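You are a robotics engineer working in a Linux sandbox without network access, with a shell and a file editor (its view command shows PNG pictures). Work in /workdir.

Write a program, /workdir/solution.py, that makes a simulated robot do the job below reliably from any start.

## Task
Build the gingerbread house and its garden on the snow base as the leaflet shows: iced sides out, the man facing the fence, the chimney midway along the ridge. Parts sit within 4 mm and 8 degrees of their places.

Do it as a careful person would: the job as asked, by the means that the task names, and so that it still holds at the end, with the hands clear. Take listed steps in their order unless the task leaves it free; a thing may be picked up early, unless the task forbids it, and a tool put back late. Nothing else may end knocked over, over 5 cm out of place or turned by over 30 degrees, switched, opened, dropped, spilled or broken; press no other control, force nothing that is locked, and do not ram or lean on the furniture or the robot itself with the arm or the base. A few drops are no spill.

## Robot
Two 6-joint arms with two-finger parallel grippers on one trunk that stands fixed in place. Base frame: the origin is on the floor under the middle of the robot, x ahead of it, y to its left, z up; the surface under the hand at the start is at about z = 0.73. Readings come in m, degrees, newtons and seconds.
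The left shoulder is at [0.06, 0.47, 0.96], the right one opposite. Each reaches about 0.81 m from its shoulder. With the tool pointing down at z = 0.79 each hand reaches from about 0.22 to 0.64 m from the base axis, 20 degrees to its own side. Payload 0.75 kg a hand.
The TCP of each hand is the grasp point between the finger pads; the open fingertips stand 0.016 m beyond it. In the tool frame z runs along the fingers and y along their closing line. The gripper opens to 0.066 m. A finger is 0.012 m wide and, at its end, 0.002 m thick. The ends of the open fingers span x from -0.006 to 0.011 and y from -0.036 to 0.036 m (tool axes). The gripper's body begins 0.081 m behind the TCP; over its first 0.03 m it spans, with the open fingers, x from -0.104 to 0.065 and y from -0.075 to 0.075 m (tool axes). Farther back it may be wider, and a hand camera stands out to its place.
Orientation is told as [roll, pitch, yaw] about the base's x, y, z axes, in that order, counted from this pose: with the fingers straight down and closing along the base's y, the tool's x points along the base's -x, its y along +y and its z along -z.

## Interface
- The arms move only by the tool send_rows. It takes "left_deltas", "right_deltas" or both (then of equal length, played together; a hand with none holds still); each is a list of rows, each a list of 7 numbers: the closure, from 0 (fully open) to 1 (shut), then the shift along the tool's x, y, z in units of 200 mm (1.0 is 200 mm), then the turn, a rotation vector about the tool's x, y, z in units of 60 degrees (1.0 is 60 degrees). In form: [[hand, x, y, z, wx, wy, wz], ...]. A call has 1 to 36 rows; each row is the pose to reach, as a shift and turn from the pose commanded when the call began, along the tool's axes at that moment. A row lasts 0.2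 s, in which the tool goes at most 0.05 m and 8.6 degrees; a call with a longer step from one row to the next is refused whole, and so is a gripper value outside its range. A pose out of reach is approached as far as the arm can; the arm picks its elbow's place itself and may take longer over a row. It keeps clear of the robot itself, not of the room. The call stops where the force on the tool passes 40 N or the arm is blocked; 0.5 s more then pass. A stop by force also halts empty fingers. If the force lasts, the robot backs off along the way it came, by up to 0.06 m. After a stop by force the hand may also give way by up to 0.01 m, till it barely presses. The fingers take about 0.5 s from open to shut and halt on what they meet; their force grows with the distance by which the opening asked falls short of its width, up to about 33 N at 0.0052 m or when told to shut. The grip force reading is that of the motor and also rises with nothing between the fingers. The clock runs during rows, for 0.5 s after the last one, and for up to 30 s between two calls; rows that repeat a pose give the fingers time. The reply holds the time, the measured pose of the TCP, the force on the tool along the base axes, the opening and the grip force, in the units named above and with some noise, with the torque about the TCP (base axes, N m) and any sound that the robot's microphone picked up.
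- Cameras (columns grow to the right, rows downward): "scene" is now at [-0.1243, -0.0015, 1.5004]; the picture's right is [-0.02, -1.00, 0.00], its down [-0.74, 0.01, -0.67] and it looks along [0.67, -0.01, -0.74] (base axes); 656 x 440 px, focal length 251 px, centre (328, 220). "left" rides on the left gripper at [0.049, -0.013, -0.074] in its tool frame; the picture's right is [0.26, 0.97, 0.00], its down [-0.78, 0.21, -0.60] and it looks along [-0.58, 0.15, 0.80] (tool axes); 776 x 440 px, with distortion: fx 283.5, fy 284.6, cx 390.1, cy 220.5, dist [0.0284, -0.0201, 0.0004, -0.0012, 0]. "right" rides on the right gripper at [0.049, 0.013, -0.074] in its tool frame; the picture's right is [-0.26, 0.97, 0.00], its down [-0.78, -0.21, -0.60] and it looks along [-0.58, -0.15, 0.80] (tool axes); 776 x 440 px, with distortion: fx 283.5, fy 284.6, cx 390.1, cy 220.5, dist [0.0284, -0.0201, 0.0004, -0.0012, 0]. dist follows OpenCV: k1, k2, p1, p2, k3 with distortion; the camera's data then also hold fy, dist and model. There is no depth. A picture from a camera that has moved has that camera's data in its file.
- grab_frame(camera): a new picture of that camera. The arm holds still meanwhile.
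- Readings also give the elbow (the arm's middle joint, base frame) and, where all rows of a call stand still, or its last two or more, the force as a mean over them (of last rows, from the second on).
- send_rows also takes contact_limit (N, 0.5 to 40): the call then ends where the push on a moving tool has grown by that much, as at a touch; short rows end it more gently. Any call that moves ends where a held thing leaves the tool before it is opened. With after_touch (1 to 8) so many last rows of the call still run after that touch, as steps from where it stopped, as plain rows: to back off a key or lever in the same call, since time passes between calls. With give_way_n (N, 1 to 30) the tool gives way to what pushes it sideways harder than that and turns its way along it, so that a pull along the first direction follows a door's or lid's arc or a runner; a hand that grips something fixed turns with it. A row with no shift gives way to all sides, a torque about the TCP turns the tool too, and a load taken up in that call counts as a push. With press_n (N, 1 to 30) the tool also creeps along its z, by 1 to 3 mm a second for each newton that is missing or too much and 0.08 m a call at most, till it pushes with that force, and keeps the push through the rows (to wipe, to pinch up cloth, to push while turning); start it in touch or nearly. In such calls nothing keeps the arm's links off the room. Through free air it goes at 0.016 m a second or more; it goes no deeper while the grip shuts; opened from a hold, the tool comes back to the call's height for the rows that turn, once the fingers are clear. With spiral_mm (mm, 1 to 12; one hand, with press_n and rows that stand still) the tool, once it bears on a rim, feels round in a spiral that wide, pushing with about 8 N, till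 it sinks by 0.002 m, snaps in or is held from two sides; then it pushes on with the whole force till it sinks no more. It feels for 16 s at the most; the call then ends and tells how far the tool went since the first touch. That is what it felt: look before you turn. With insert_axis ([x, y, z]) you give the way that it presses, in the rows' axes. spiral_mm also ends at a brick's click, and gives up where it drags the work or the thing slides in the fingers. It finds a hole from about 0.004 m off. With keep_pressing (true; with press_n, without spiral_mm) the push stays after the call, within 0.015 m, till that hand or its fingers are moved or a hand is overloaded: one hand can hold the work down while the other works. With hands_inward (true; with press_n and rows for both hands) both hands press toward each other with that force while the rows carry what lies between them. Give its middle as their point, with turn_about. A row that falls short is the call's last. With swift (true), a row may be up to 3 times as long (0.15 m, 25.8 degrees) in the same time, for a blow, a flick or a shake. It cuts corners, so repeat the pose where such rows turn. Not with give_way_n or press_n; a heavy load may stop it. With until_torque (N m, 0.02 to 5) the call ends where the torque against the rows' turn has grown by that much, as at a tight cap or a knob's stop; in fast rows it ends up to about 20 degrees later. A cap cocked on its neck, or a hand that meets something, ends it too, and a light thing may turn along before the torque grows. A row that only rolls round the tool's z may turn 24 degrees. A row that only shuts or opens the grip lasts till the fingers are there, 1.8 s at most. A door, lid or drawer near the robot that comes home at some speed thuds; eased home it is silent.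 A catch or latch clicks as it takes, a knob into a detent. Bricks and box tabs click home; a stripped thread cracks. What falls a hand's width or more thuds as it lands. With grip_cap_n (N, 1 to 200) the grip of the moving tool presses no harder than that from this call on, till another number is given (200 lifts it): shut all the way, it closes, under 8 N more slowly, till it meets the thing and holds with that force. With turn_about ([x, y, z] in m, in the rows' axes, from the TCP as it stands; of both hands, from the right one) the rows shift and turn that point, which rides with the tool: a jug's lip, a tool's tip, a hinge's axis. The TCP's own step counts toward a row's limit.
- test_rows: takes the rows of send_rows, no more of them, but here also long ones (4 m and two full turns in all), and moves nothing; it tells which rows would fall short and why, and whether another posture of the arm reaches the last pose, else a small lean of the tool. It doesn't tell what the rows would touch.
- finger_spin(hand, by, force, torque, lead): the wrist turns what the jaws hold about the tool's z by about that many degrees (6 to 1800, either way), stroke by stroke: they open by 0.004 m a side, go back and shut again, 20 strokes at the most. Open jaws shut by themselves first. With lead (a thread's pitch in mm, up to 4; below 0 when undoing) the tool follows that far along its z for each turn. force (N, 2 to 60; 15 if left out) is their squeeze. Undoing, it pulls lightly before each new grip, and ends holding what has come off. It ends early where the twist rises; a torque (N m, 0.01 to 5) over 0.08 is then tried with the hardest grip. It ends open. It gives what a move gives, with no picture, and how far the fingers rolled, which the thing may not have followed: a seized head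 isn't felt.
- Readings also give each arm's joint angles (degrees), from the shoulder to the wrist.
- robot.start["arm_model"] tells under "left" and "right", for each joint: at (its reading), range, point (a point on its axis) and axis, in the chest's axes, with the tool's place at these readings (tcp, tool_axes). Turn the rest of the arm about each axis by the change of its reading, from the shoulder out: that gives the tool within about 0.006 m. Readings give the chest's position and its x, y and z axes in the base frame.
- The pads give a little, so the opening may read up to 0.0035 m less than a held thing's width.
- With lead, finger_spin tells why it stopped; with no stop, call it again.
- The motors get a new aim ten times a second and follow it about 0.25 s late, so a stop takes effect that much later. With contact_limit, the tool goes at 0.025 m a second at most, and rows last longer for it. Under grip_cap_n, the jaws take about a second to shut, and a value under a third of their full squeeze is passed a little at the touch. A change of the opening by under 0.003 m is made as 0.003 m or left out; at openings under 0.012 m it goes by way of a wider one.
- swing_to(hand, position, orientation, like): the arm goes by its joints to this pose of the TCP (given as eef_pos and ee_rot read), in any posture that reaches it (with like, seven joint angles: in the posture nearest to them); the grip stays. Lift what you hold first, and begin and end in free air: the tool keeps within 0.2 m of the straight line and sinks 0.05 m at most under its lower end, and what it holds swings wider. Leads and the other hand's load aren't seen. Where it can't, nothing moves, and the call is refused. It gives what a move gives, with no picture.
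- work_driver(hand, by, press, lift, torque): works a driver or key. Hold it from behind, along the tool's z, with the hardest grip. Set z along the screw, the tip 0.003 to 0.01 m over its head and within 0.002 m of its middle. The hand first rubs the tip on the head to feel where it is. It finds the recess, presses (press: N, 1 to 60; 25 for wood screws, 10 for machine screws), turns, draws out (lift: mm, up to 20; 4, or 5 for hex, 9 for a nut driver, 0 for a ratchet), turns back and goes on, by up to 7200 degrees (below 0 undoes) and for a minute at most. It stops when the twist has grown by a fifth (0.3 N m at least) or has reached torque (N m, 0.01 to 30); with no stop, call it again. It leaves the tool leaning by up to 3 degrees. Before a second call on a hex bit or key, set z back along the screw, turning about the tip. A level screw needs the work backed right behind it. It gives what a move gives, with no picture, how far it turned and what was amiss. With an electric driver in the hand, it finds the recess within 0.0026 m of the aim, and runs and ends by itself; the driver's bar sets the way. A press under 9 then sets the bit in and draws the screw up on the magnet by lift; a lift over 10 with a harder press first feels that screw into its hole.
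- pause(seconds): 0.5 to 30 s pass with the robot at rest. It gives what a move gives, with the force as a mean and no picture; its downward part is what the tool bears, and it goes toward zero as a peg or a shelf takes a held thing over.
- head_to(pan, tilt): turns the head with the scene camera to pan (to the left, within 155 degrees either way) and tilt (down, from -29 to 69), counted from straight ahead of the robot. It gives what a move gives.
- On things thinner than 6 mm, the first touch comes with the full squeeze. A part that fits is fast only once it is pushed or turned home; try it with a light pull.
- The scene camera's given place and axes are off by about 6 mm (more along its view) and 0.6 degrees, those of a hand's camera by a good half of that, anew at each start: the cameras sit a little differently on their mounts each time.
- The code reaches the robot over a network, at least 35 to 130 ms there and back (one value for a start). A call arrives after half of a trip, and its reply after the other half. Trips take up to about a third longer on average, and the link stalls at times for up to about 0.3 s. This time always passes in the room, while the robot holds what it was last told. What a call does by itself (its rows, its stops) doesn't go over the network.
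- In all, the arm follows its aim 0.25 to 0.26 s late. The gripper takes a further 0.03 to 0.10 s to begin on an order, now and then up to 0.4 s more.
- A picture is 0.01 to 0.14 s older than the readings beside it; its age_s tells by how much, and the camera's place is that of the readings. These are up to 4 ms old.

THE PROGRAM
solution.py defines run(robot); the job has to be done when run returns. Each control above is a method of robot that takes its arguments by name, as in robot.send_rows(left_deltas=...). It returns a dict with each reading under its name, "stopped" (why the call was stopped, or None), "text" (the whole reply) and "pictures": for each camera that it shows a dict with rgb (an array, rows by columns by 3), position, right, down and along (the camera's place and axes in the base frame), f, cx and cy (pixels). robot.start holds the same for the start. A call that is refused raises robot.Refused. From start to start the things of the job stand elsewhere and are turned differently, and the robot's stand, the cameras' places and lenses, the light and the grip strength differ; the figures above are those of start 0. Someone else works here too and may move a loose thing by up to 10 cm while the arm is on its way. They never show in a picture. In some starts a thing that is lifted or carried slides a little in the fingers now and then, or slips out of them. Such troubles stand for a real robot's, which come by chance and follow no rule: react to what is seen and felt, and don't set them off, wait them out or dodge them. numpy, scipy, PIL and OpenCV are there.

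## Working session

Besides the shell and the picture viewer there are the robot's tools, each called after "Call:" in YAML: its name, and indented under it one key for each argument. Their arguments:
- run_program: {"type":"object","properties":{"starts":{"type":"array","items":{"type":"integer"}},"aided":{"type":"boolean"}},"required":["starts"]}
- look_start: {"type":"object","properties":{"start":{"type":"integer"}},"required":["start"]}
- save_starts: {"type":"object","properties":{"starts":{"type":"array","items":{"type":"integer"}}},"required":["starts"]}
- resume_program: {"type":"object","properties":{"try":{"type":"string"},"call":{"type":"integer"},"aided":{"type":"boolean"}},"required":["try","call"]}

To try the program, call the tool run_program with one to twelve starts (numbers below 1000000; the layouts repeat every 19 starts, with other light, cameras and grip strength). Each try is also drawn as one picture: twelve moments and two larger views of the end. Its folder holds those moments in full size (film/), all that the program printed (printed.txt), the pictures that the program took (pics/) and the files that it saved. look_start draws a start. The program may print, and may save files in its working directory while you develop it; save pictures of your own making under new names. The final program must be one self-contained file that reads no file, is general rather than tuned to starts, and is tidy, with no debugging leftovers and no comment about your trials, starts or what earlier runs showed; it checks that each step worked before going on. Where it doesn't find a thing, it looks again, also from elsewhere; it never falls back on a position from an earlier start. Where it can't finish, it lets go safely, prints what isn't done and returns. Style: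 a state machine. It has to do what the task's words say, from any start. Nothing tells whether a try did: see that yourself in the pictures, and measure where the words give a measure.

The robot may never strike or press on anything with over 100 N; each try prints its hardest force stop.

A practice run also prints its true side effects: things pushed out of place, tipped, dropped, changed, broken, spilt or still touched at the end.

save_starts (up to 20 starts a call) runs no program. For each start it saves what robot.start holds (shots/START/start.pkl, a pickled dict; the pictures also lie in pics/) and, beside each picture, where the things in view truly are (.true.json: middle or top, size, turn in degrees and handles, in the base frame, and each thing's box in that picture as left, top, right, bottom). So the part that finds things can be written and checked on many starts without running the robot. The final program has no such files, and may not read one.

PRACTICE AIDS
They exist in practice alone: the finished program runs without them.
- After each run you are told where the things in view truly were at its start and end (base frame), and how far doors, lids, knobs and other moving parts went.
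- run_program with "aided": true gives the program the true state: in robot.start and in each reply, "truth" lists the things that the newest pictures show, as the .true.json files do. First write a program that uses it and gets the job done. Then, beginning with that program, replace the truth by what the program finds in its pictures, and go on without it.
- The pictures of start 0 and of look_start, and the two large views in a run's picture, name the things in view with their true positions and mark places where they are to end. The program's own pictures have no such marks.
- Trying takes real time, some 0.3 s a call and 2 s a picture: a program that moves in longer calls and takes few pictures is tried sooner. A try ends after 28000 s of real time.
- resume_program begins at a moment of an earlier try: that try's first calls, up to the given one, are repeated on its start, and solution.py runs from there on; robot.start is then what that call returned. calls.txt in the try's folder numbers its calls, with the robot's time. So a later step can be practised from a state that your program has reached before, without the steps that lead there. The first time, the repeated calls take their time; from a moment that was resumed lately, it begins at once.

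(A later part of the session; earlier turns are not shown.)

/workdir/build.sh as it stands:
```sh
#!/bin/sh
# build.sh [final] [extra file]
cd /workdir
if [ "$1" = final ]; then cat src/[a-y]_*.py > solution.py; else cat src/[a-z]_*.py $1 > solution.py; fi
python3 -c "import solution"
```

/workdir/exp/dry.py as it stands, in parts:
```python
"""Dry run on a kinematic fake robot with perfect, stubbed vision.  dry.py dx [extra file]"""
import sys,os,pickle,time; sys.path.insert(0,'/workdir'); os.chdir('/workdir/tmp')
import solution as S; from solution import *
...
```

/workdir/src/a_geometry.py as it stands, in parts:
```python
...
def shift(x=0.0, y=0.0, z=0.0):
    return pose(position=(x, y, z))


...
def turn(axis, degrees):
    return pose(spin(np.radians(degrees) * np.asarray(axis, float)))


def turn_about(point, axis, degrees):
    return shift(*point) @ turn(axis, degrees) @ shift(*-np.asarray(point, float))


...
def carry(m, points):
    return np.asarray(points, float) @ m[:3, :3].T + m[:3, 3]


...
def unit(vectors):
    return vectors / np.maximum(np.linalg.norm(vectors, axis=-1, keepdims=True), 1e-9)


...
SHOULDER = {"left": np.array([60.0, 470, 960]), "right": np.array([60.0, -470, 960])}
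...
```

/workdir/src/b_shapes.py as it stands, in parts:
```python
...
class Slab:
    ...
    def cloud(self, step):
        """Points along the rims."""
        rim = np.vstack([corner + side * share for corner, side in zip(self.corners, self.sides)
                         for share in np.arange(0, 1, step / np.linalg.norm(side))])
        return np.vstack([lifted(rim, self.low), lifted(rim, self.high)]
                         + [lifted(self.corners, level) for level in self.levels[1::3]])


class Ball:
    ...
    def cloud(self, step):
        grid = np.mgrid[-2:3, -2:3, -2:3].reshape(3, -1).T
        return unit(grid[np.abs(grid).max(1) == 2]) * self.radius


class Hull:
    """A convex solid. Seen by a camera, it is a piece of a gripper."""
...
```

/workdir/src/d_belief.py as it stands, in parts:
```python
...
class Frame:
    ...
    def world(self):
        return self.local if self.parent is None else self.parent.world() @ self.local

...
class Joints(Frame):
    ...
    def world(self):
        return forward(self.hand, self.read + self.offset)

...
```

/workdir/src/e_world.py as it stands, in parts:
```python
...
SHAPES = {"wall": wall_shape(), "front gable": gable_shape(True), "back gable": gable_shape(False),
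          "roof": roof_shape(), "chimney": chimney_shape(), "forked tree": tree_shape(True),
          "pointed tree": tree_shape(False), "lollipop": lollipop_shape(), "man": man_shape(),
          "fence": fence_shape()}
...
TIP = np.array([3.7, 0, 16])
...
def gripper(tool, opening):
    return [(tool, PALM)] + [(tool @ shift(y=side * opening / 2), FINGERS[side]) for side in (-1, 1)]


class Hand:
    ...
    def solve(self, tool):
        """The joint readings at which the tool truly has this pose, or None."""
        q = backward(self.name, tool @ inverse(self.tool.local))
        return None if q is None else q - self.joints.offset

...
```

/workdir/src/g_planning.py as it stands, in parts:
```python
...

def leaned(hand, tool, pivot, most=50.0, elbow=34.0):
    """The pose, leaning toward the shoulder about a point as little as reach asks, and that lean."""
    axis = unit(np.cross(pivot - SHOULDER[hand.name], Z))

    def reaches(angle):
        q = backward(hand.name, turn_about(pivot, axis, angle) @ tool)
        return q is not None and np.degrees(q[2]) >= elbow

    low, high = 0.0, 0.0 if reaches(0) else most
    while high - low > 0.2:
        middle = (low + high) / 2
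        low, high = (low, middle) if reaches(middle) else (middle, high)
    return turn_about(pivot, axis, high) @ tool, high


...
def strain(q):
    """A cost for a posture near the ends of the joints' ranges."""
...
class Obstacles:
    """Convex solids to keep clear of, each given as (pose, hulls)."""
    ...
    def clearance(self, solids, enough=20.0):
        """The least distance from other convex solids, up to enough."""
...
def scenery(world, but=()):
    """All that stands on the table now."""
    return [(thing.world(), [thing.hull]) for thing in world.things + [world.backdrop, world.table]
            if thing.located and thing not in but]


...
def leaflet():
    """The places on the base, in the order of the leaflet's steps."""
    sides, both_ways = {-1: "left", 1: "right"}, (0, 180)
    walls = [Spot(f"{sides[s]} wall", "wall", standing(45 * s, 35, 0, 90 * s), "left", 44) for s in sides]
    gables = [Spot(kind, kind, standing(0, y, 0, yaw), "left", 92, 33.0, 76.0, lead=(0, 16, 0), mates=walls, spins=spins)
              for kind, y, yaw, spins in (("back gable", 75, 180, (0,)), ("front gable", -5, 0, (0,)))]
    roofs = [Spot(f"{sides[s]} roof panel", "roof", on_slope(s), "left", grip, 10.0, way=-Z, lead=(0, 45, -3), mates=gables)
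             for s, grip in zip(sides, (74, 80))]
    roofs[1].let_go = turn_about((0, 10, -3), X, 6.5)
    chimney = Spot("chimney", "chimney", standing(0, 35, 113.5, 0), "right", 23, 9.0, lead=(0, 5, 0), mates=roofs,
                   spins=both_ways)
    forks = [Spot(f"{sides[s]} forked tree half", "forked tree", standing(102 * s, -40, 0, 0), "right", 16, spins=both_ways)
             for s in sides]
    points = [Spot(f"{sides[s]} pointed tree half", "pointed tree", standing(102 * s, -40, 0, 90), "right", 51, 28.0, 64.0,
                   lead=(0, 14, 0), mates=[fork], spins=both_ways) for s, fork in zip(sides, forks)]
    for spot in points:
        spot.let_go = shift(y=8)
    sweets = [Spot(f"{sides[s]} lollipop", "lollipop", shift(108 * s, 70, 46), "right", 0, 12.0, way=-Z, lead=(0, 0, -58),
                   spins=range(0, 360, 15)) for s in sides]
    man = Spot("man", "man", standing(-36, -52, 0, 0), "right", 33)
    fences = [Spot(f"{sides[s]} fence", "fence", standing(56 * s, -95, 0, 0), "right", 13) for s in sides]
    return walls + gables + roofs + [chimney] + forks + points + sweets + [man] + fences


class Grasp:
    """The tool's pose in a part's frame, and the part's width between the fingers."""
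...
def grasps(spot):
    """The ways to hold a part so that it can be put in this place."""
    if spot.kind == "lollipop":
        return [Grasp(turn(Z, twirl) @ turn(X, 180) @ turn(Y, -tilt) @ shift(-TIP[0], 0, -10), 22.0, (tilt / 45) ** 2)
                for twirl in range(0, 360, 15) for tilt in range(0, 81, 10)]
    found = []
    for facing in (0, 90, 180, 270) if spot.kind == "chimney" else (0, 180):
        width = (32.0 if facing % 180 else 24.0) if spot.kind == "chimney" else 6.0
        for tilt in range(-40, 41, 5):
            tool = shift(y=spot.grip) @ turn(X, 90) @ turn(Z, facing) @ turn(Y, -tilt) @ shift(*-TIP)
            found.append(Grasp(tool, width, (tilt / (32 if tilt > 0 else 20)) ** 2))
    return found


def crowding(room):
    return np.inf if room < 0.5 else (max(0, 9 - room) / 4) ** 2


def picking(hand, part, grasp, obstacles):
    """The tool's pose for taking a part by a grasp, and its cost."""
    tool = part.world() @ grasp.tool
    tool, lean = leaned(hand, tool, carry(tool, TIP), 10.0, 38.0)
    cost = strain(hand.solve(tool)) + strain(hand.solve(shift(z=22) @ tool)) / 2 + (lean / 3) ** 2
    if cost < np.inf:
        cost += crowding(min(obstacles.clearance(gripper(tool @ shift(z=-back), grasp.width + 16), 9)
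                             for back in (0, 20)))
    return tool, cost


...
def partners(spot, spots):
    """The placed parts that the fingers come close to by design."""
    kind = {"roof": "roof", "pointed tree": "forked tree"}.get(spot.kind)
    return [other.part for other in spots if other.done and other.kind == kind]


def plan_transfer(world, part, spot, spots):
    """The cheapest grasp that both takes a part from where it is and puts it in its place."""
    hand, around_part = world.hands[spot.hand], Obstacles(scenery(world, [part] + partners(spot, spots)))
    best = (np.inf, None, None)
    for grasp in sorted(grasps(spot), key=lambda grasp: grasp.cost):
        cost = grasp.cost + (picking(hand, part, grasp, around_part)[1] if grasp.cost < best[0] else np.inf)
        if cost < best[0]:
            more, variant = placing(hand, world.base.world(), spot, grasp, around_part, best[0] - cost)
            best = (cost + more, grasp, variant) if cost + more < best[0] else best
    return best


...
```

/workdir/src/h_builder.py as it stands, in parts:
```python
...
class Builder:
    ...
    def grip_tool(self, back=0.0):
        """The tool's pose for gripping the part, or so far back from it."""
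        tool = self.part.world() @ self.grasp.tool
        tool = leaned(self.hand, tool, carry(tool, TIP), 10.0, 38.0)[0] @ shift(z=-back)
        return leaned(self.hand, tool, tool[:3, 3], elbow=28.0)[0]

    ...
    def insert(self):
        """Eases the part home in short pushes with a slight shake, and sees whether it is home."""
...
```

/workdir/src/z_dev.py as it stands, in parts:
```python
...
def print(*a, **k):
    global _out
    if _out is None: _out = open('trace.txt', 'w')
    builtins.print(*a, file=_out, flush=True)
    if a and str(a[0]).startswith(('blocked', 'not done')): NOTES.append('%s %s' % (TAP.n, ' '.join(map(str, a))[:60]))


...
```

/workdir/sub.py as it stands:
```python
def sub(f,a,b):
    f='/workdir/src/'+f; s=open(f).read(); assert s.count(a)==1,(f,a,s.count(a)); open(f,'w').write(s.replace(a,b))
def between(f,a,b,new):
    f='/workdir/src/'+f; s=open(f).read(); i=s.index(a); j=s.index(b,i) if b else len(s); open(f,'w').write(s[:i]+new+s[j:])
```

```bash
cd /workdir && python3 - <<'EOF'
import sys; sys.path.insert(0,'/workdir')
from sub import *
sub('g_planning.py','''def leaned(hand, tool, pivot, most=50.0, elbow=34.0):
    """The pose, leaning toward the shoulder about a point as little as reach asks, and that lean."""
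    axis = unit(np.cross(pivot - SHOULDER[hand.name], Z))
''','''def leaned(hand, tool, pivot, most=50.0, elbow=34.0, hinge=None):
    """The pose, leaning toward the shoulder about a point as little as reach asks, and that lean."""
    axis = unit(np.cross(pivot - SHOULDER[hand.name], Z))
    axis = axis if hinge is None else hinge * np.sign(hinge @ axis)
''')
between('g_planning.py','def picking(','    cost = strain(hand.solve(tool))','''def taking(hand, part, grasp):
    """The tool's pose for taking a part, and its lean: a plate in a slot follows a little of that."""
    tool = part.world() @ grasp.tool
    return leaned(hand, tool, carry(tool, TIP), 10.0, 38.0, part.world()[:3, 0])


def picking(hand, part, grasp, obstacles):
    """The cost of taking a part by a grasp."""
    tool, lean = taking(hand, part, grasp)
''')
sub('g_planning.py','    return tool, cost\n','    return cost\n')
sub('g_planning.py','picking(hand, part, grasp, around_part)[1]','picking(hand, part, grasp, around_part)')
sub('h_builder.py','''        tool = self.part.world() @ self.grasp.tool
        tool = leaned(self.hand, tool, carry(tool, TIP), 10.0, 38.0)[0] @ shift(z=-back)
''','''        tool = taking(self.hand, self.part, self.grasp)[0] @ shift(z=-back)
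''')
sub('g_planning.py','''        for tilt in range(-40, 41, 5):
            tool = shift(y=spot.grip) @ turn(X, 90) @ turn(Z, facing) @ turn(Y, -tilt) @ shift(*-TIP)
            found.append(Grasp(tool, width, (tilt / (32 if tilt > 0 else 20)) ** 2))
''','''        for tilt, higher in product(range(-40, 41, 5), (0, 5, 10) if spot.kind == "man" else (0,)):
            tool = shift(y=spot.grip + higher) @ turn(X, 90) @ turn(Z, facing) @ turn(Y, -tilt) @ shift(*-TIP)
            found.append(Grasp(tool, width, (tilt / (32 if tilt > 0 else 20)) ** 2 + (higher / 8) ** 2))
''')
sub('g_planning.py','return np.inf if room < 0.5 else (max(0, 9 - room) / 4) ** 2','return np.inf if room < -1 else (max(0, 9 - room) / 4) ** 2 + 4 * max(0, 1.5 - room)')
EOF
cat > exp/dbg2.py <<'EOF'
_old=plan_transfer
def plan_transfer(world, part, spot, spots):
    r=_old(world,part,spot,spots)
    if r[1] is not None:
        g=r[1]; h=world.hands[spot.hand]; ob=Obstacles(scenery(world, [part] + partners(spot, spots))); t,lean=taking(h,part,g); p=world.base.world()@r[2]@spot.let_go@g.tool
        builtins.print(spot.name,'%.1f g%.1f'%(r[0],g.cost),carry(g.tool,TIP),'pick %.1f lean %.0f room %.1f'%(strain(h.solve(t)),lean,ob.clearance(gripper(t,g.width+16))),'place %.1f room %.1f'%(strain(h.solve(p)),ob.clearance(gripper(p,g.width+8))))
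    else: builtins.print(spot.name,'inf')
    return r
EOF
./build.sh exp/dbg2.py; for dx in 0 50; do python3 exp/dry.py $dx 2>&1 | tr -d '()' | cut -c1-200 > tmp/o$dx.txt & done; wait; cat tmp/o0.txt; tail -12 tmp/o50.txt
```

```text
left wall 0.3 g0.0 [ 0. 44.  0.] pick 0.2 lean 0 room 19.0 place 0.0 room 20.0
left wall 0.3 g0.0 [ 0. 44.  0.] pick 0.2 lean 0 room 18.4 place 0.0 room 20.0
right wall 0.2 g0.0 [ 0. 44.  0.] pick 0.1 lean 0 room 20.0 place 0.0 room 20.0
back gable 0.4 g0.0 [ 0. 92.  0.] pick 0.2 lean 0 room 20.0 place 0.0 room 20.0
front gable 0.4 g0.1 [ 0. 92.  0.] pick 0.1 lean 0 room 20.0 place 0.0 room 20.0
left roof panel 1.2 g0.6 [ 0. 74.  0.] pick 0.3 lean 0 room 18.4 place 0.1 room 8.0
left roof panel 1.1 g0.6 [ 0. 74.  0.] pick 0.2 lean 0 room 18.4 place 0.1 room 8.0
right roof panel 0.1 g0.0 [ 0. 80.  0.] pick 0.1 lean 0 room 20.0 place 0.0 room 20.0
chimney 0.7 g0.4 [ 0. 23.  0.] pick 0.1 lean 0 room 20.0 place 0.0 room 14.6
left forked tree half 0.3 g0.1 [ 0. 16.  0.] pick 0.1 lean 0 room 12.1 place 0.1 room 9.9
left forked tree half 0.3 g0.1 [ 0. 16.  0.] pick 0.0 lean 0 room 12.1 place 0.1 room 9.9
right forked tree half 0.3 g0.1 [ 0. 16.  0.] pick 0.1 lean 0 room 12.1 place 0.1 room 9.3
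left pointed tree half 0.2 g0.0 [ 0. 51.  0.] pick 0.1 lean 0 room 20.0 place 0.0 room 19.1
left pointed tree half 0.1 g0.0 [ 0. 51.  0.] pick 0.1 lean 0 room 20.0 place 0.0 room 19.1
right pointed tree half 0.2 g0.0 [ 0. 51.  0.] pick 0.1 lean 0 room 20.0 place 0.0 room 19.1
left lollipop 0.6 g0.4 [ 2.1  2.1 -5.2] pick 0.1 lean 0 room 20.0 place 0.1 room 8.6
left lollipop 0.6 g0.4 [ 3.   0.  -5.2] pick 0.0 lean 0 room 20.0 place 0.1 room 8.6
right lollipop 0.6 g0.4 [ 2.1  2.1 -5.2] pick 0.1 lean 0 room 20.0 place 0.1 room 8.4
man 9.7 g2.6 [ 0. 43.  0.] pick 1.8 lean 3 room 20.0 place 0.1 room 1.1
left fence 0.3 g0.0 [ 0. 13.  0.] pick 0.1 lean 0 room 10.0 place 0.1 room 9.3
left fence 0.2 g0.0 [ 0. 13.  0.] pick 0.0 lean 0 room 10.0 place 0.1 room 9.3
right fence 0.4 g0.0 [ 0. 13.  0.] pick 0.1 lean 0 room 9.0 place 0.2 room 10.2
NOTES 
OFF [] calls 489 t 605.8999999999995 real 23 cpu 24
right pointed tree half 0.2 g0.0 [ 0. 51.  0.] pick 0.1 lean 0 room 20.0 place 0.0 room 19.1
left lollipop 1.7 g0.4 [ 2.9  0.8 -5.2] pick 0.0 lean 0 room 20.0 place 1.0 room 8.6
left lollipop 1.7 g0.4 [ 2.9  0.8 -5.2] pick 0.0 lean 0 room 20.0 place 1.0 room 8.6
right lollipop 2.6 g0.8 [ 2.7  2.7 -4.6] pick 0.1 lean 0 room 20.0 place 0.4 room 3.3
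man inf
man inf
man inf
left fence 0.3 g0.0 [ 0. 13.  0.] pick 0.1 lean 0 room 10.0 place 0.1 room 9.3
left fence 0.2 g0.0 [ 0. 13.  0.] pick 0.1 lean 0 room 10.0 place 0.1 room 9.3
right fence 0.4 g0.0 [ 0. 13.  0.] pick 0.1 lean 0 room 9.0 place 0.2 room 10.2
NOTES 463 not done: man
OFF [] calls 464 t 577.9999999999994 real 22 cpu 23
```

```bash
cd /workdir && python3 - <<'EOF'
import sys; sys.path.insert(0,'/workdir')
from sub import *
sub('g_planning.py','''"right", 33)
''','''"right", 33)
    man.let_go = turn_about((0, -5, 0), X, 4)
''')
EOF
./build.sh exp/dbg2.py; for dx in 0 50; do python3 exp/dry.py $dx 2>&1 | tr -d '()' | cut -c1-200 > tmp/o$dx.txt & done; wait; grep -E "^man|NOTES" tmp/o0.txt tmp/o50.txt; ./build.sh;  for dx in -50 -100; do python3 exp/dry.py $dx 40 2>&1 | tr -d '()' | cut -c1-200 > tmp/o$dx.txt & done; wait; cat tmp/o-50.txt tmp/o-100.txt
```

```text
tmp/o0.txt:man 3.4 g0.1 [ 0. 33.  0.] pick 0.1 lean 0 room 20.0 place 0.1 room 1.7
tmp/o0.txt:NOTES 
tmp/o50.txt:man 5.1 g1.4 [ 0. 38.  0.] pick 0.5 lean 0 room 20.0 place 0.1 room 1.3
tmp/o50.txt:NOTES 
NOTES 
OFF [] calls 509 t 654.0999999999997 real 24 cpu 25
NOTES 
OFF [] calls 509 t 652.6999999999999 real 24 cpu 24
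```

```bash
cd /workdir && cat > exp/p3.py <<'EOF'
import sys; sys.path.insert(0,'.')
from dev import *
sp=leaflet(); H={k:Hull(np.vstack([p.cloud(5.) for p in v])) for k,v in SHAPES.items()}
man=[s for s in sp if s.kind=='man'][0]
for lean in (0,4,6):
 for h in (33,43):
  for facing in (0,180):
    row=[]
    for tilt in (-30,-20,-10,0,10,20,30):
        g=shift(y=h)@turn(X,90)@turn(Z,facing)@turn(Y,-tilt)@shift(*-TIP); t=man.local@turn_about((0,-5,0),X,lean)@g
        G=gripper(t,14); r=[(Obstacles([(s.local,[H[s.kind]])]).clearance([(p,[hh])],30),s.name[:1]+s.kind[:4],i,j) for s in sp if s.kind not in('man','fence') for i,(p,hs) in enumerate(G) for j,hh in enumerate(hs)]
        m=min(r); row.append('%d:%.1f %s%d%d'%(tilt,*m))
    print(lean,h,facing,' | '.join(row))
EOF
python3 exp/p3.py
```

```text
0 33 0 -30:0.0 lroof11 | -20:-2.6 lroof11 | -10:-5.0 lroof11 | 0:-5.2 lroof02 | 10:-7.0 rroof02 | 20:-5.6 rroof00 | 30:-5.4 rroof00
0 33 180 -30:-5.4 rroof00 | -20:-5.6 rroof00 | -10:-5.0 lroof21 | 0:-5.0 lroof21 | 10:-5.0 lroof21 | 20:-3.5 lroof21 | 30:-0.6 lroof21
0 43 0 -30:2.7 lroof10 | -20:1.1 lroof11 | -10:-3.0 lroof11 | 0:-5.0 lroof11 | 10:-5.0 lroof11 | 20:-5.0 lroof11 | 30:-5.0 lroof11
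0 43 180 -30:-5.0 rroof21 | -20:-5.0 lroof21 | -10:-5.0 lroof21 | 0:-5.0 lroof21 | 10:-4.2 lroof21 | 20:-0.4 lroof21 | 30:2.4 lroof21
4 33 0 -30:4.9 lpoin11 | -20:2.7 lroof11 | -10:2.0 lroof11 | 0:1.5 lroof02 | 10:0.9 lroof00 | 20:-3.4 rroof00 | 30:-3.4 rroof00
4 33 180 -30:-3.4 rroof00 | -20:-3.4 rroof00 | -10:-0.6 rroof00 | 0:1.9 lroof21 | 10:2.0 lroof21 | 20:2.3 lroof21 | 30:5.4 lroof21
4 43 0 -30:8.1 lpoin11 | -20:6.7 lroof11 | -10:2.7 lroof11 | 0:2.5 lroof11 | 10:1.8 rroof02 | 20:1.6 rroof02 | 30:2.0 rroof11
4 43 180 -30:1.8 rroof21 | -20:2.3 rroof21 | -10:2.4 lroof21 | 0:2.5 lroof21 | 10:2.7 lroof21 | 20:5.4 lroof21 | 30:8.8 lroof20
6 33 0 -30:5.2 lpoin11 | -20:5.8 lroof11 | -10:5.4 lroof11 | 0:5.3 lroof11 | 10:2.3 lroof00 | 20:-2.1 rroof00 | 30:-2.2 rroof00
6 33 180 -30:-2.2 rroof00 | -20:-2.1 rroof00 | -10:0.8 rroof00 | 0:5.3 lroof21 | 10:5.4 lroof21 | 20:6.0 lroof21 | 30:8.6 lroof20
6 43 0 -30:10.2 lpoin11 | -20:9.8 lroof11 | -10:6.6 lroof11 | 0:6.2 lroof11 | 10:5.8 rroof02 | 20:5.4 rroof02 | 30:4.7 rroof02
6 43 180 -30:4.7 rroof21 | -20:5.9 rroof21 | -10:6.1 lroof21 | 0:6.2 lroof21 | 10:6.6 lroof21 | 20:8.1 lroof21 | 30:11.0 lroof20
```

```bash
cd /workdir && sed -i 's/man.let_go = turn_about((0, -5, 0), X, 4)/man.let_go = turn_about((0, -5, 0), X, 5)/' src/g_planning.py && ./build.sh && mkdir -p old && cp -r src old/src_013
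```

```text
(no output)
```

Call:
run_program:
  starts: [2,8,18,4,7,13]
  aided: true

```text
start 2: the program ran to its end; ended at 672 s after 401 calls; force stops 2, the hardest at 45 N; side effects: tree top is still touched; picture: runs/013_start2/film.png
truly, at the start (base frame, m): snow base middle [0.449, -0.002, 0.746], turned -117.0 degrees; gingerbread side wall middle [0.357, 0.335, 0.776], turned -90.0 degrees; gingerbread side wall middle [0.409, 0.335, 0.776], turned -90.0 degrees; gingerbread front gable middle [0.617, 0.335, 0.797], turned -90.0 degrees; gingerbread back gable middle [0.565, 0.335, 0.797], turned -90.0 degrees; gingerbread roof panel middle [0.461, 0.335, 0.784], turned -90.0 degrees; gingerbread roof panel middle [0.513, 0.335, 0.784], turned -90.0 degrees; gingerbread chimney middle [0.567, -0.325, 0.773], turned -90.0 degrees; forked tree half middle [0.432, -0.235, 0.771], turned -90.0 degrees; pointed tree half middle [0.497, -0.235, 0.774], turned -90.0 degrees; forked tree half middle [0.432, -0.325, 0.771], turned -90.0 degrees; pointed tree half middle [0.497, -0.325, 0.774], turned -90.0 degrees; gingerbread fence middle [0.367, -0.231, 0.76], turned -90.0 degrees; gingerbread fence middle [0.367, -0.329, 0.76], turned -90.0 degrees; gingerbread man middle [0.562, -0.223, 0.771], turned -90.0 degrees; red lollipop middle [0.629, -0.315, 0.772], turned -90.0 degrees
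truly, at the end (base frame, m): snow base middle [0.431, 0.006, 0.746], turned -45.0 degrees; gingerbread side wall middle [0.488, -0.001, 0.782], turned 45.0 degrees; gingerbread side wall middle [0.424, 0.062, 0.782], turned -135.0 degrees; gingerbread front gable middle [0.428, 0.003, 0.813], turned -45.0 degrees; gingerbread back gable middle [0.484, 0.059, 0.813], turned 135.0 degrees; gingerbread roof panel middle [0.482, 0.006, 0.841], turned 45.0 degrees; gingerbread roof panel middle [0.369, 0.124, 0.758], turned -133.0 degrees; gingerbread chimney middle [0.567, -0.325, 0.773], turned -90.0 degrees; forked tree half middle [0.331, 0.051, 0.776], turned -45.0 degrees; pointed tree half middle [0.335, 0.055, 0.846], turned -137.0 degrees; forked tree half middle [0.475, -0.094, 0.776], turned 135.0 degrees; gingerbread fence middle [0.367, -0.231, 0.76], turned -90.0 degrees; gingerbread fence middle [0.367, -0.329, 0.76], turned -90.0 degrees; gingerbread man middle [0.562, -0.223, 0.771], turned -90.0 degrees; red lollipop middle [0.629, -0.315, 0.772], turned -90.0 degrees; red lollipop middle [0.629, -0.25, 0.772], turned -90.0 degrees
NOTES 73 left wall jams2; 234 left roof panel jams5 BAD; 265 STOP 1 (left hand): the force on the tool passed its limit a; 265 blocked: stopped in row 1 (left hand): the force on the tool; 400 STOP 4 (right hand): the force on the tool passed its limit ; 400 blocked: stopped in row 4 (right hand): the force on the too
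OFF ['left roof panel', 'chimney', 'left pointed tree half', 'right pointed tree half', 'left lollipop', 'right lollipop', 'man', 'left fence', 'right fence'] calls 401 t 671.5 real 991 cpu 77

start 8: the program ran to its end; ended at 871 s after 642 calls; force stops 0; side effects: none; picture: runs/013_start8/film.png
truly, at the start (base frame, m): snow base middle [0.489, 0.014, 0.746], turned -22.0 degrees; gingerbread side wall middle [0.357, 0.335, 0.776], turned -90.0 degrees; gingerbread side wall middle [0.409, 0.335, 0.776], turned -90.0 degrees; gingerbread front gable middle [0.617, 0.335, 0.797], turned -90.0 degrees; gingerbread back gable middle [0.565, 0.335, 0.797], turned -90.0 degrees; gingerbread roof panel middle [0.461, 0.335, 0.784], turned -90.0 degrees; gingerbread roof panel middle [0.513, 0.335, 0.784], turned -90.0 degrees; gingerbread chimney middle [0.567, -0.325, 0.773], turned -90.0 degrees; forked tree half middle [0.432, -0.235, 0.771], turned -90.0 degrees; pointed tree half middle [0.497, -0.235, 0.774], turned -90.0 degrees; forked tree half middle [0.432, -0.325, 0.771], turned -90.0 degrees; pointed tree half middle [0.497, -0.325, 0.774], turned -90.0 degrees; gingerbread fence middle [0.367, -0.231, 0.76], turned -90.0 degrees; gingerbread fence middle [0.367, -0.329, 0.76], turned -90.0 degrees; gingerbread man middle [0.562, -0.223, 0.771], turned -90.0 degrees; red lollipop middle [0.629, -0.315, 0.772], turned -90.0 degrees
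truly, at the end (base frame, m): snow base middle [0.442, 0.001, 0.746], turned -43.0 degrees; gingerbread side wall middle [0.498, -0.004, 0.782], turned 47.0 degrees; gingerbread side wall middle [0.432, 0.057, 0.782], turned -133.0 degrees; gingerbread front gable middle [0.438, -0.002, 0.813], turned -43.0 degrees; gingerbread back gable middle [0.492, 0.057, 0.813], turned 137.0 degrees; gingerbread roof panel middle [0.511, -0.022, 0.799], turned 47.0 degrees; gingerbread roof panel middle [0.439, 0.052, 0.841], turned -133.0 degrees; gingerbread chimney middle [0.568, -0.328, 0.773], turned -90.0 degrees; forked tree half middle [0.438, -0.228, 0.771], turned -90.0 degrees; pointed tree half middle [0.341, 0.039, 0.79], turned -133.0 degrees; forked tree half middle [0.341, 0.04, 0.776], turned 137.0 degrees; pointed tree half middle [0.498, -0.328, 0.774], turned -90.0 degrees; gingerbread fence middle [0.337, -0.032, 0.765], turned -43.0 degrees; gingerbread fence middle [0.42, -0.107, 0.765], turned -43.0 degrees; gingerbread man middle [0.381, -0.013, 0.777], turned -42.0 degrees; red lollipop middle [0.567, -0.022, 0.777], turned -15.0 degrees
NOTES 170 front gable jams1 BAD; 231 blocked: no clear way; 263 right roof panel jams1 BAD; 300 STOP 10 (right hand): the held thing left the tool; the comm; 300 heard: thud; 360 left pointed tree half jams1 BAD; 451 right lollipop jams1 BAD; 479 right lollipop jams1 BAD; 523 right lollipop jams3; 581 man jams5; 641 not done: right roof panel; 641 not done: chimney; 641 not done: right forked tree half; 641 not done: right pointed tree half
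OFF ['right roof panel', 'chimney', 'right forked tree half', 'right pointed tree half', 'left lollipop'] calls 642 t 871.3 real 1535 cpu 103

start 18: the program ran to its end; ended at 342 s after 244 calls; force stops 0; side effects: house roof is still touched; picture: runs/013_start18/film.png
truly, at the start (base frame, m): snow base middle [0.451, 0.016, 0.746], turned -172.0 degrees; gingerbread side wall middle [0.357, 0.335, 0.776], turned -90.0 degrees; gingerbread side wall middle [0.409, 0.335, 0.776], turned -90.0 degrees; gingerbread front gable middle [0.617, 0.335, 0.797], turned -90.0 degrees; gingerbread back gable middle [0.565, 0.335, 0.797], turned -90.0 degrees; gingerbread roof panel middle [0.461, 0.335, 0.784], turned -90.0 degrees; gingerbread roof panel middle [0.513, 0.335, 0.784], turned -90.0 degrees; gingerbread chimney middle [0.567, -0.325, 0.773], turned -90.0 degrees; forked tree half middle [0.432, -0.235, 0.771], turned -90.0 degrees; pointed tree half middle [0.497, -0.235, 0.774], turned -90.0 degrees; forked tree half middle [0.432, -0.325, 0.771], turned -90.0 degrees; pointed tree half middle [0.497, -0.325, 0.774], turned -90.0 degrees; gingerbread fence middle [0.367, -0.231, 0.76], turned -90.0 degrees; gingerbread fence middle [0.367, -0.329, 0.76], turned -90.0 degrees; gingerbread man middle [0.562, -0.223, 0.771], turned -90.0 degrees; red lollipop middle [0.629, -0.315, 0.772], turned -90.0 degrees
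truly, at the end (base frame, m): snow base middle [0.425, 0.109, 0.746], turned -98.0 degrees; gingerbread side wall middle [0.454, 0.06, 0.782], turned -8.0 degrees; gingerbread side wall middle [0.466, 0.149, 0.782], turned 172.0 degrees; gingerbread front gable middle [0.42, 0.109, 0.813], turned -98.0 degrees; gingerbread back gable middle [0.5, 0.099, 0.813], turned 82.0 degrees; gingerbread roof panel middle [0.46, 0.335, 0.804], turned -90.0 degrees; gingerbread roof panel middle [0.466, 0.14, 0.841], turned 173.0 degrees; gingerbread chimney middle [0.567, -0.325, 0.773], turned -90.0 degrees; forked tree half middle [0.432, -0.235, 0.771], turned -90.0 degrees; pointed tree half middle [0.497, -0.235, 0.774], turned -90.0 degrees; pointed tree half middle [0.497, -0.325, 0.774], turned -90.0 degrees; gingerbread fence middle [0.367, -0.329, 0.76], turned -90.0 degrees; gingerbread man middle [0.562, -0.223, 0.771], turned -90.0 degrees; red lollipop middle [0.629, -0.315, 0.772], turned -90.0 degrees; red lollipop middle [0.649, -0.254, 0.759], turned -44.0 degrees; gingerbread board middle [0.487, 0.035, 0.749], turned -90.0 degrees
NOTES 150 front gable jams1 BAD; 207 left roof panel jams1 BAD; 243 blocked: no clear way
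OFF ['right roof panel', 'chimney', 'left forked tree half', 'right forked tree half', 'left pointed tree half', 'right pointed tree half', 'left lollipop', 'right lollipop', 'man', 'left fence', 'right fence'] calls 244 t 341.9 real 560 cpu 49

start 4: the program ran to its end; ended at 941 s after 624 calls; force stops 0; side effects: none; picture: runs/013_start4/film.png
truly, at the start (base frame, m): snow base middle [0.471, 0.028, 0.746], turned -131.0 degrees; gingerbread side wall middle [0.407, 0.335, 0.776], turned -90.0 degrees; gingerbread side wall middle [0.459, 0.335, 0.776], turned -90.0 degrees; gingerbread front gable middle [0.667, 0.335, 0.797], turned -90.0 degrees; gingerbread back gable middle [0.615, 0.335, 0.797], turned -90.0 degrees; gingerbread roof panel middle [0.511, 0.335, 0.784], turned -90.0 degrees; gingerbread roof panel middle [0.563, 0.335, 0.784], turned -90.0 degrees; gingerbread chimney middle [0.617, -0.325, 0.773], turned -90.0 degrees; forked tree half middle [0.482, -0.235, 0.771], turned -90.0 degrees; pointed tree half middle [0.547, -0.235, 0.774], turned -90.0 degrees; forked tree half middle [0.482, -0.325, 0.771], turned -90.0 degrees; pointed tree half middle [0.547, -0.325, 0.774], turned -90.0 degrees; gingerbread fence middle [0.417, -0.231, 0.76], turned -90.0 degrees; gingerbread fence middle [0.417, -0.329, 0.76], turned -90.0 degrees; gingerbread man middle [0.612, -0.223, 0.771], turned -90.0 degrees; red lollipop middle [0.679, -0.315, 0.772], turned -90.0 degrees
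truly, at the end (base frame, m): snow base middle [0.472, 0.012, 0.746], turned -43.0 degrees; gingerbread side wall middle [0.529, 0.008, 0.782], turned 47.0 degrees; gingerbread side wall middle [0.463, 0.069, 0.782], turned -133.0 degrees; gingerbread front gable middle [0.468, 0.009, 0.813], turned -43.0 degrees; gingerbread back gable middle [0.522, 0.068, 0.813], turned 137.0 degrees; gingerbread roof panel middle [0.469, 0.064, 0.841], turned -133.0 degrees; gingerbread roof panel middle [0.521, 0.013, 0.841], turned 47.0 degrees; gingerbread chimney middle [0.495, 0.038, 0.89], turned -43.0 degrees; forked tree half middle [0.52, -0.087, 0.776], turned -43.0 degrees; pointed tree half middle [0.52, -0.087, 0.79], turned -133.0 degrees; forked tree half middle [0.498, -0.325, 0.771], turned -89.0 degrees; pointed tree half middle [0.559, -0.324, 0.774], turned -89.0 degrees; gingerbread fence middle [0.367, -0.019, 0.765], turned -43.0 degrees; gingerbread fence middle [0.449, -0.095, 0.765], turned -43.0 degrees; gingerbread man middle [0.41, -0.001, 0.777], turned -43.0 degrees; red lollipop middle [0.597, -0.006, 0.777], turned -107.0 degrees
NOTES 218 right roof panel jams1 BAD; 389 left lollipop jams1 BAD; 417 left lollipop jams1 BAD; 453 left lollipop jams2 BAD; 483 right lollipop jams1 BAD; 512 right lollipop jams1 BAD; 538 right lollipop jams1 BAD; 623 not done: left forked tree half; 623 not done: left pointed tree half; 623 not done: left lollipop; 623 not done: right lollipop
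OFF ['left forked tree half', 'left pointed tree half', 'left lollipop', 'right lollipop'] calls 624 t 940.4 real 1583 cpu 111

start 7: the program ran to its end; ended at 544 s after 333 calls; force stops 1, the hardest at 40 N; side effects: tree top is still touched; picture: runs/013_start7/film.png
truly, at the start (base frame, m): snow base middle [0.4, 0.073, 0.746], turned -50.0 degrees; gingerbread side wall middle [0.257, 0.335, 0.776], turned -90.0 degrees; gingerbread side wall middle [0.309, 0.335, 0.776], turned -90.0 degrees; gingerbread front gable middle [0.517, 0.335, 0.797], turned -90.0 degrees; gingerbread back gable middle [0.465, 0.335, 0.797], turned -90.0 degrees; gingerbread roof panel middle [0.361, 0.335, 0.784], turned -90.0 degrees; gingerbread roof panel middle [0.413, 0.335, 0.784], turned -90.0 degrees; gingerbread chimney middle [0.467, -0.325, 0.773], turned -90.0 degrees; forked tree half middle [0.332, -0.235, 0.771], turned -90.0 degrees; pointed tree half middle [0.397, -0.235, 0.774], turned -90.0 degrees; forked tree half middle [0.332, -0.325, 0.771], turned -90.0 degrees; pointed tree half middle [0.397, -0.325, 0.774], turned -90.0 degrees; gingerbread fence middle [0.267, -0.231, 0.76], turned -90.0 degrees; gingerbread fence middle [0.267, -0.329, 0.76], turned -90.0 degrees; gingerbread man middle [0.462, -0.223, 0.771], turned -90.0 degrees; red lollipop middle [0.529, -0.315, 0.772], turned -90.0 degrees
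truly, at the end (base frame, m): snow base middle [0.438, 0.001, 0.746], turned -45.0 degrees; gingerbread side wall middle [0.495, -0.005, 0.782], turned 45.0 degrees; gingerbread side wall middle [0.431, 0.058, 0.782], turned -135.0 degrees; gingerbread front gable middle [0.435, -0.001, 0.813], turned -45.0 degrees; gingerbread back gable middle [0.491, 0.056, 0.813], turned 135.0 degrees; gingerbread roof panel middle [0.489, 0.002, 0.841], turned 45.0 degrees; gingerbread roof panel middle [0.438, 0.053, 0.841], turned -135.0 degrees; gingerbread chimney middle [0.464, 0.028, 0.89], turned -45.0 degrees; forked tree half middle [0.339, 0.045, 0.776], turned -45.0 degrees; pointed tree half middle [0.344, 0.047, 0.838], turned -136.0 degrees; forked tree half middle [0.484, -0.099, 0.776], turned 135.0 degrees; pointed tree half middle [0.398, -0.328, 0.774], turned -90.0 degrees; gingerbread fence middle [0.268, -0.234, 0.76], turned -90.0 degrees; gingerbread fence middle [0.268, -0.332, 0.76], turned -90.0 degrees; gingerbread man middle [0.463, -0.226, 0.771], turned -90.0 degrees; red lollipop middle [0.55, -0.259, 0.759], turned -154.0 degrees
NOTES 332 STOP 6 (right hand): the force on the tool passed its limit ; 332 blocked: stopped in row 6 (right hand): the force on the too
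OFF ['left pointed tree half', 'right pointed tree half', 'left lollipop', 'right lollipop', 'man', 'left fence', 'right fence'] calls 333 t 543.5 real 811 cpu 63

start 13: the program ran to its end; ended at 894 s after 557 calls; force stops 0; side effects: house fence is still touched; picture: runs/013_start13/film.png
truly, at the start (base frame, m): snow base middle [0.366, -0.037, 0.746], turned 178.0 degrees; gingerbread side wall middle [0.307, 0.335, 0.776], turned -90.0 degrees; gingerbread side wall middle [0.359, 0.335, 0.776], turned -90.0 degrees; gingerbread front gable middle [0.567, 0.335, 0.797], turned -90.0 degrees; gingerbread back gable middle [0.515, 0.335, 0.797], turned -90.0 degrees; gingerbread roof panel middle [0.411, 0.335, 0.784], turned -90.0 degrees; gingerbread roof panel middle [0.463, 0.335, 0.784], turned -90.0 degrees; gingerbread chimney middle [0.517, -0.325, 0.773], turned -90.0 degrees; forked tree half middle [0.382, -0.235, 0.771], turned -90.0 degrees; pointed tree half middle [0.447, -0.235, 0.774], turned -90.0 degrees; forked tree half middle [0.382, -0.325, 0.771], turned -90.0 degrees; pointed tree half middle [0.447, -0.325, 0.774], turned -90.0 degrees; gingerbread fence middle [0.317, -0.231, 0.76], turned -90.0 degrees; gingerbread fence middle [0.317, -0.329, 0.76], turned -90.0 degrees; gingerbread man middle [0.512, -0.223, 0.771], turned -90.0 degrees; red lollipop middle [0.594, -0.324, 0.772], turned 41.0 degrees
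truly, at the end (base frame, m): snow base middle [0.436, 0.001, 0.746], turned -46.0 degrees; gingerbread side wall middle [0.492, -0.007, 0.782], turned 45.0 degrees; gingerbread side wall middle [0.429, 0.057, 0.782], turned -135.0 degrees; gingerbread front gable middle [0.433, -0.003, 0.813], turned -45.0 degrees; gingerbread back gable middle [0.489, 0.052, 0.813], turned 135.0 degrees; gingerbread roof panel middle [0.411, 0.335, 0.784], turned -90.0 degrees; gingerbread roof panel middle [0.368, 0.106, 0.758], turned -142.0 degrees; forked tree half middle [0.336, 0.045, 0.776], turned 133.0 degrees; pointed tree half middle [0.379, 0.086, 0.765], turned -59.0 degrees; pointed tree half middle [0.447, -0.325, 0.774], turned -90.0 degrees; gingerbread fence middle [0.362, -0.049, 0.78], turned -45.0 degrees; gingerbread fence middle [0.317, -0.329, 0.76], turned -90.0 degrees; gingerbread man middle [0.373, -0.009, 0.777], turned -45.0 degrees; red lollipop middle [0.594, -0.324, 0.772], turned 41.0 degrees; red lollipop middle [0.376, 0.117, 0.769], turned -117.0 degrees; gingerbread board middle [0.437, 0.035, 0.749], turned -90.0 degrees
NOTES 99 right wall jams2; 239 left roof panel jams5 BAD; 264 blocked: no clear way; 269 blocked: no clear way; 273 blocked: no clear way; 364 right forked tree half jams2; 433 left pointed tree half jams5 BAD; 481 left lollipop jams2 BAD; 538 man jams4; 556 STOP 8 (right hand): the arm was blocked (hand on the other ; 556 blocked: stopped in row 8 (right hand): the arm was blocked 
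OFF ['left roof panel', 'right roof panel', 'right forked tree half', 'left pointed tree half', 'right pointed tree half', 'left lollipop', 'right lollipop', 'left fence', 'right fence'] calls 557 t 893.6 real 1579 cpu 98
```

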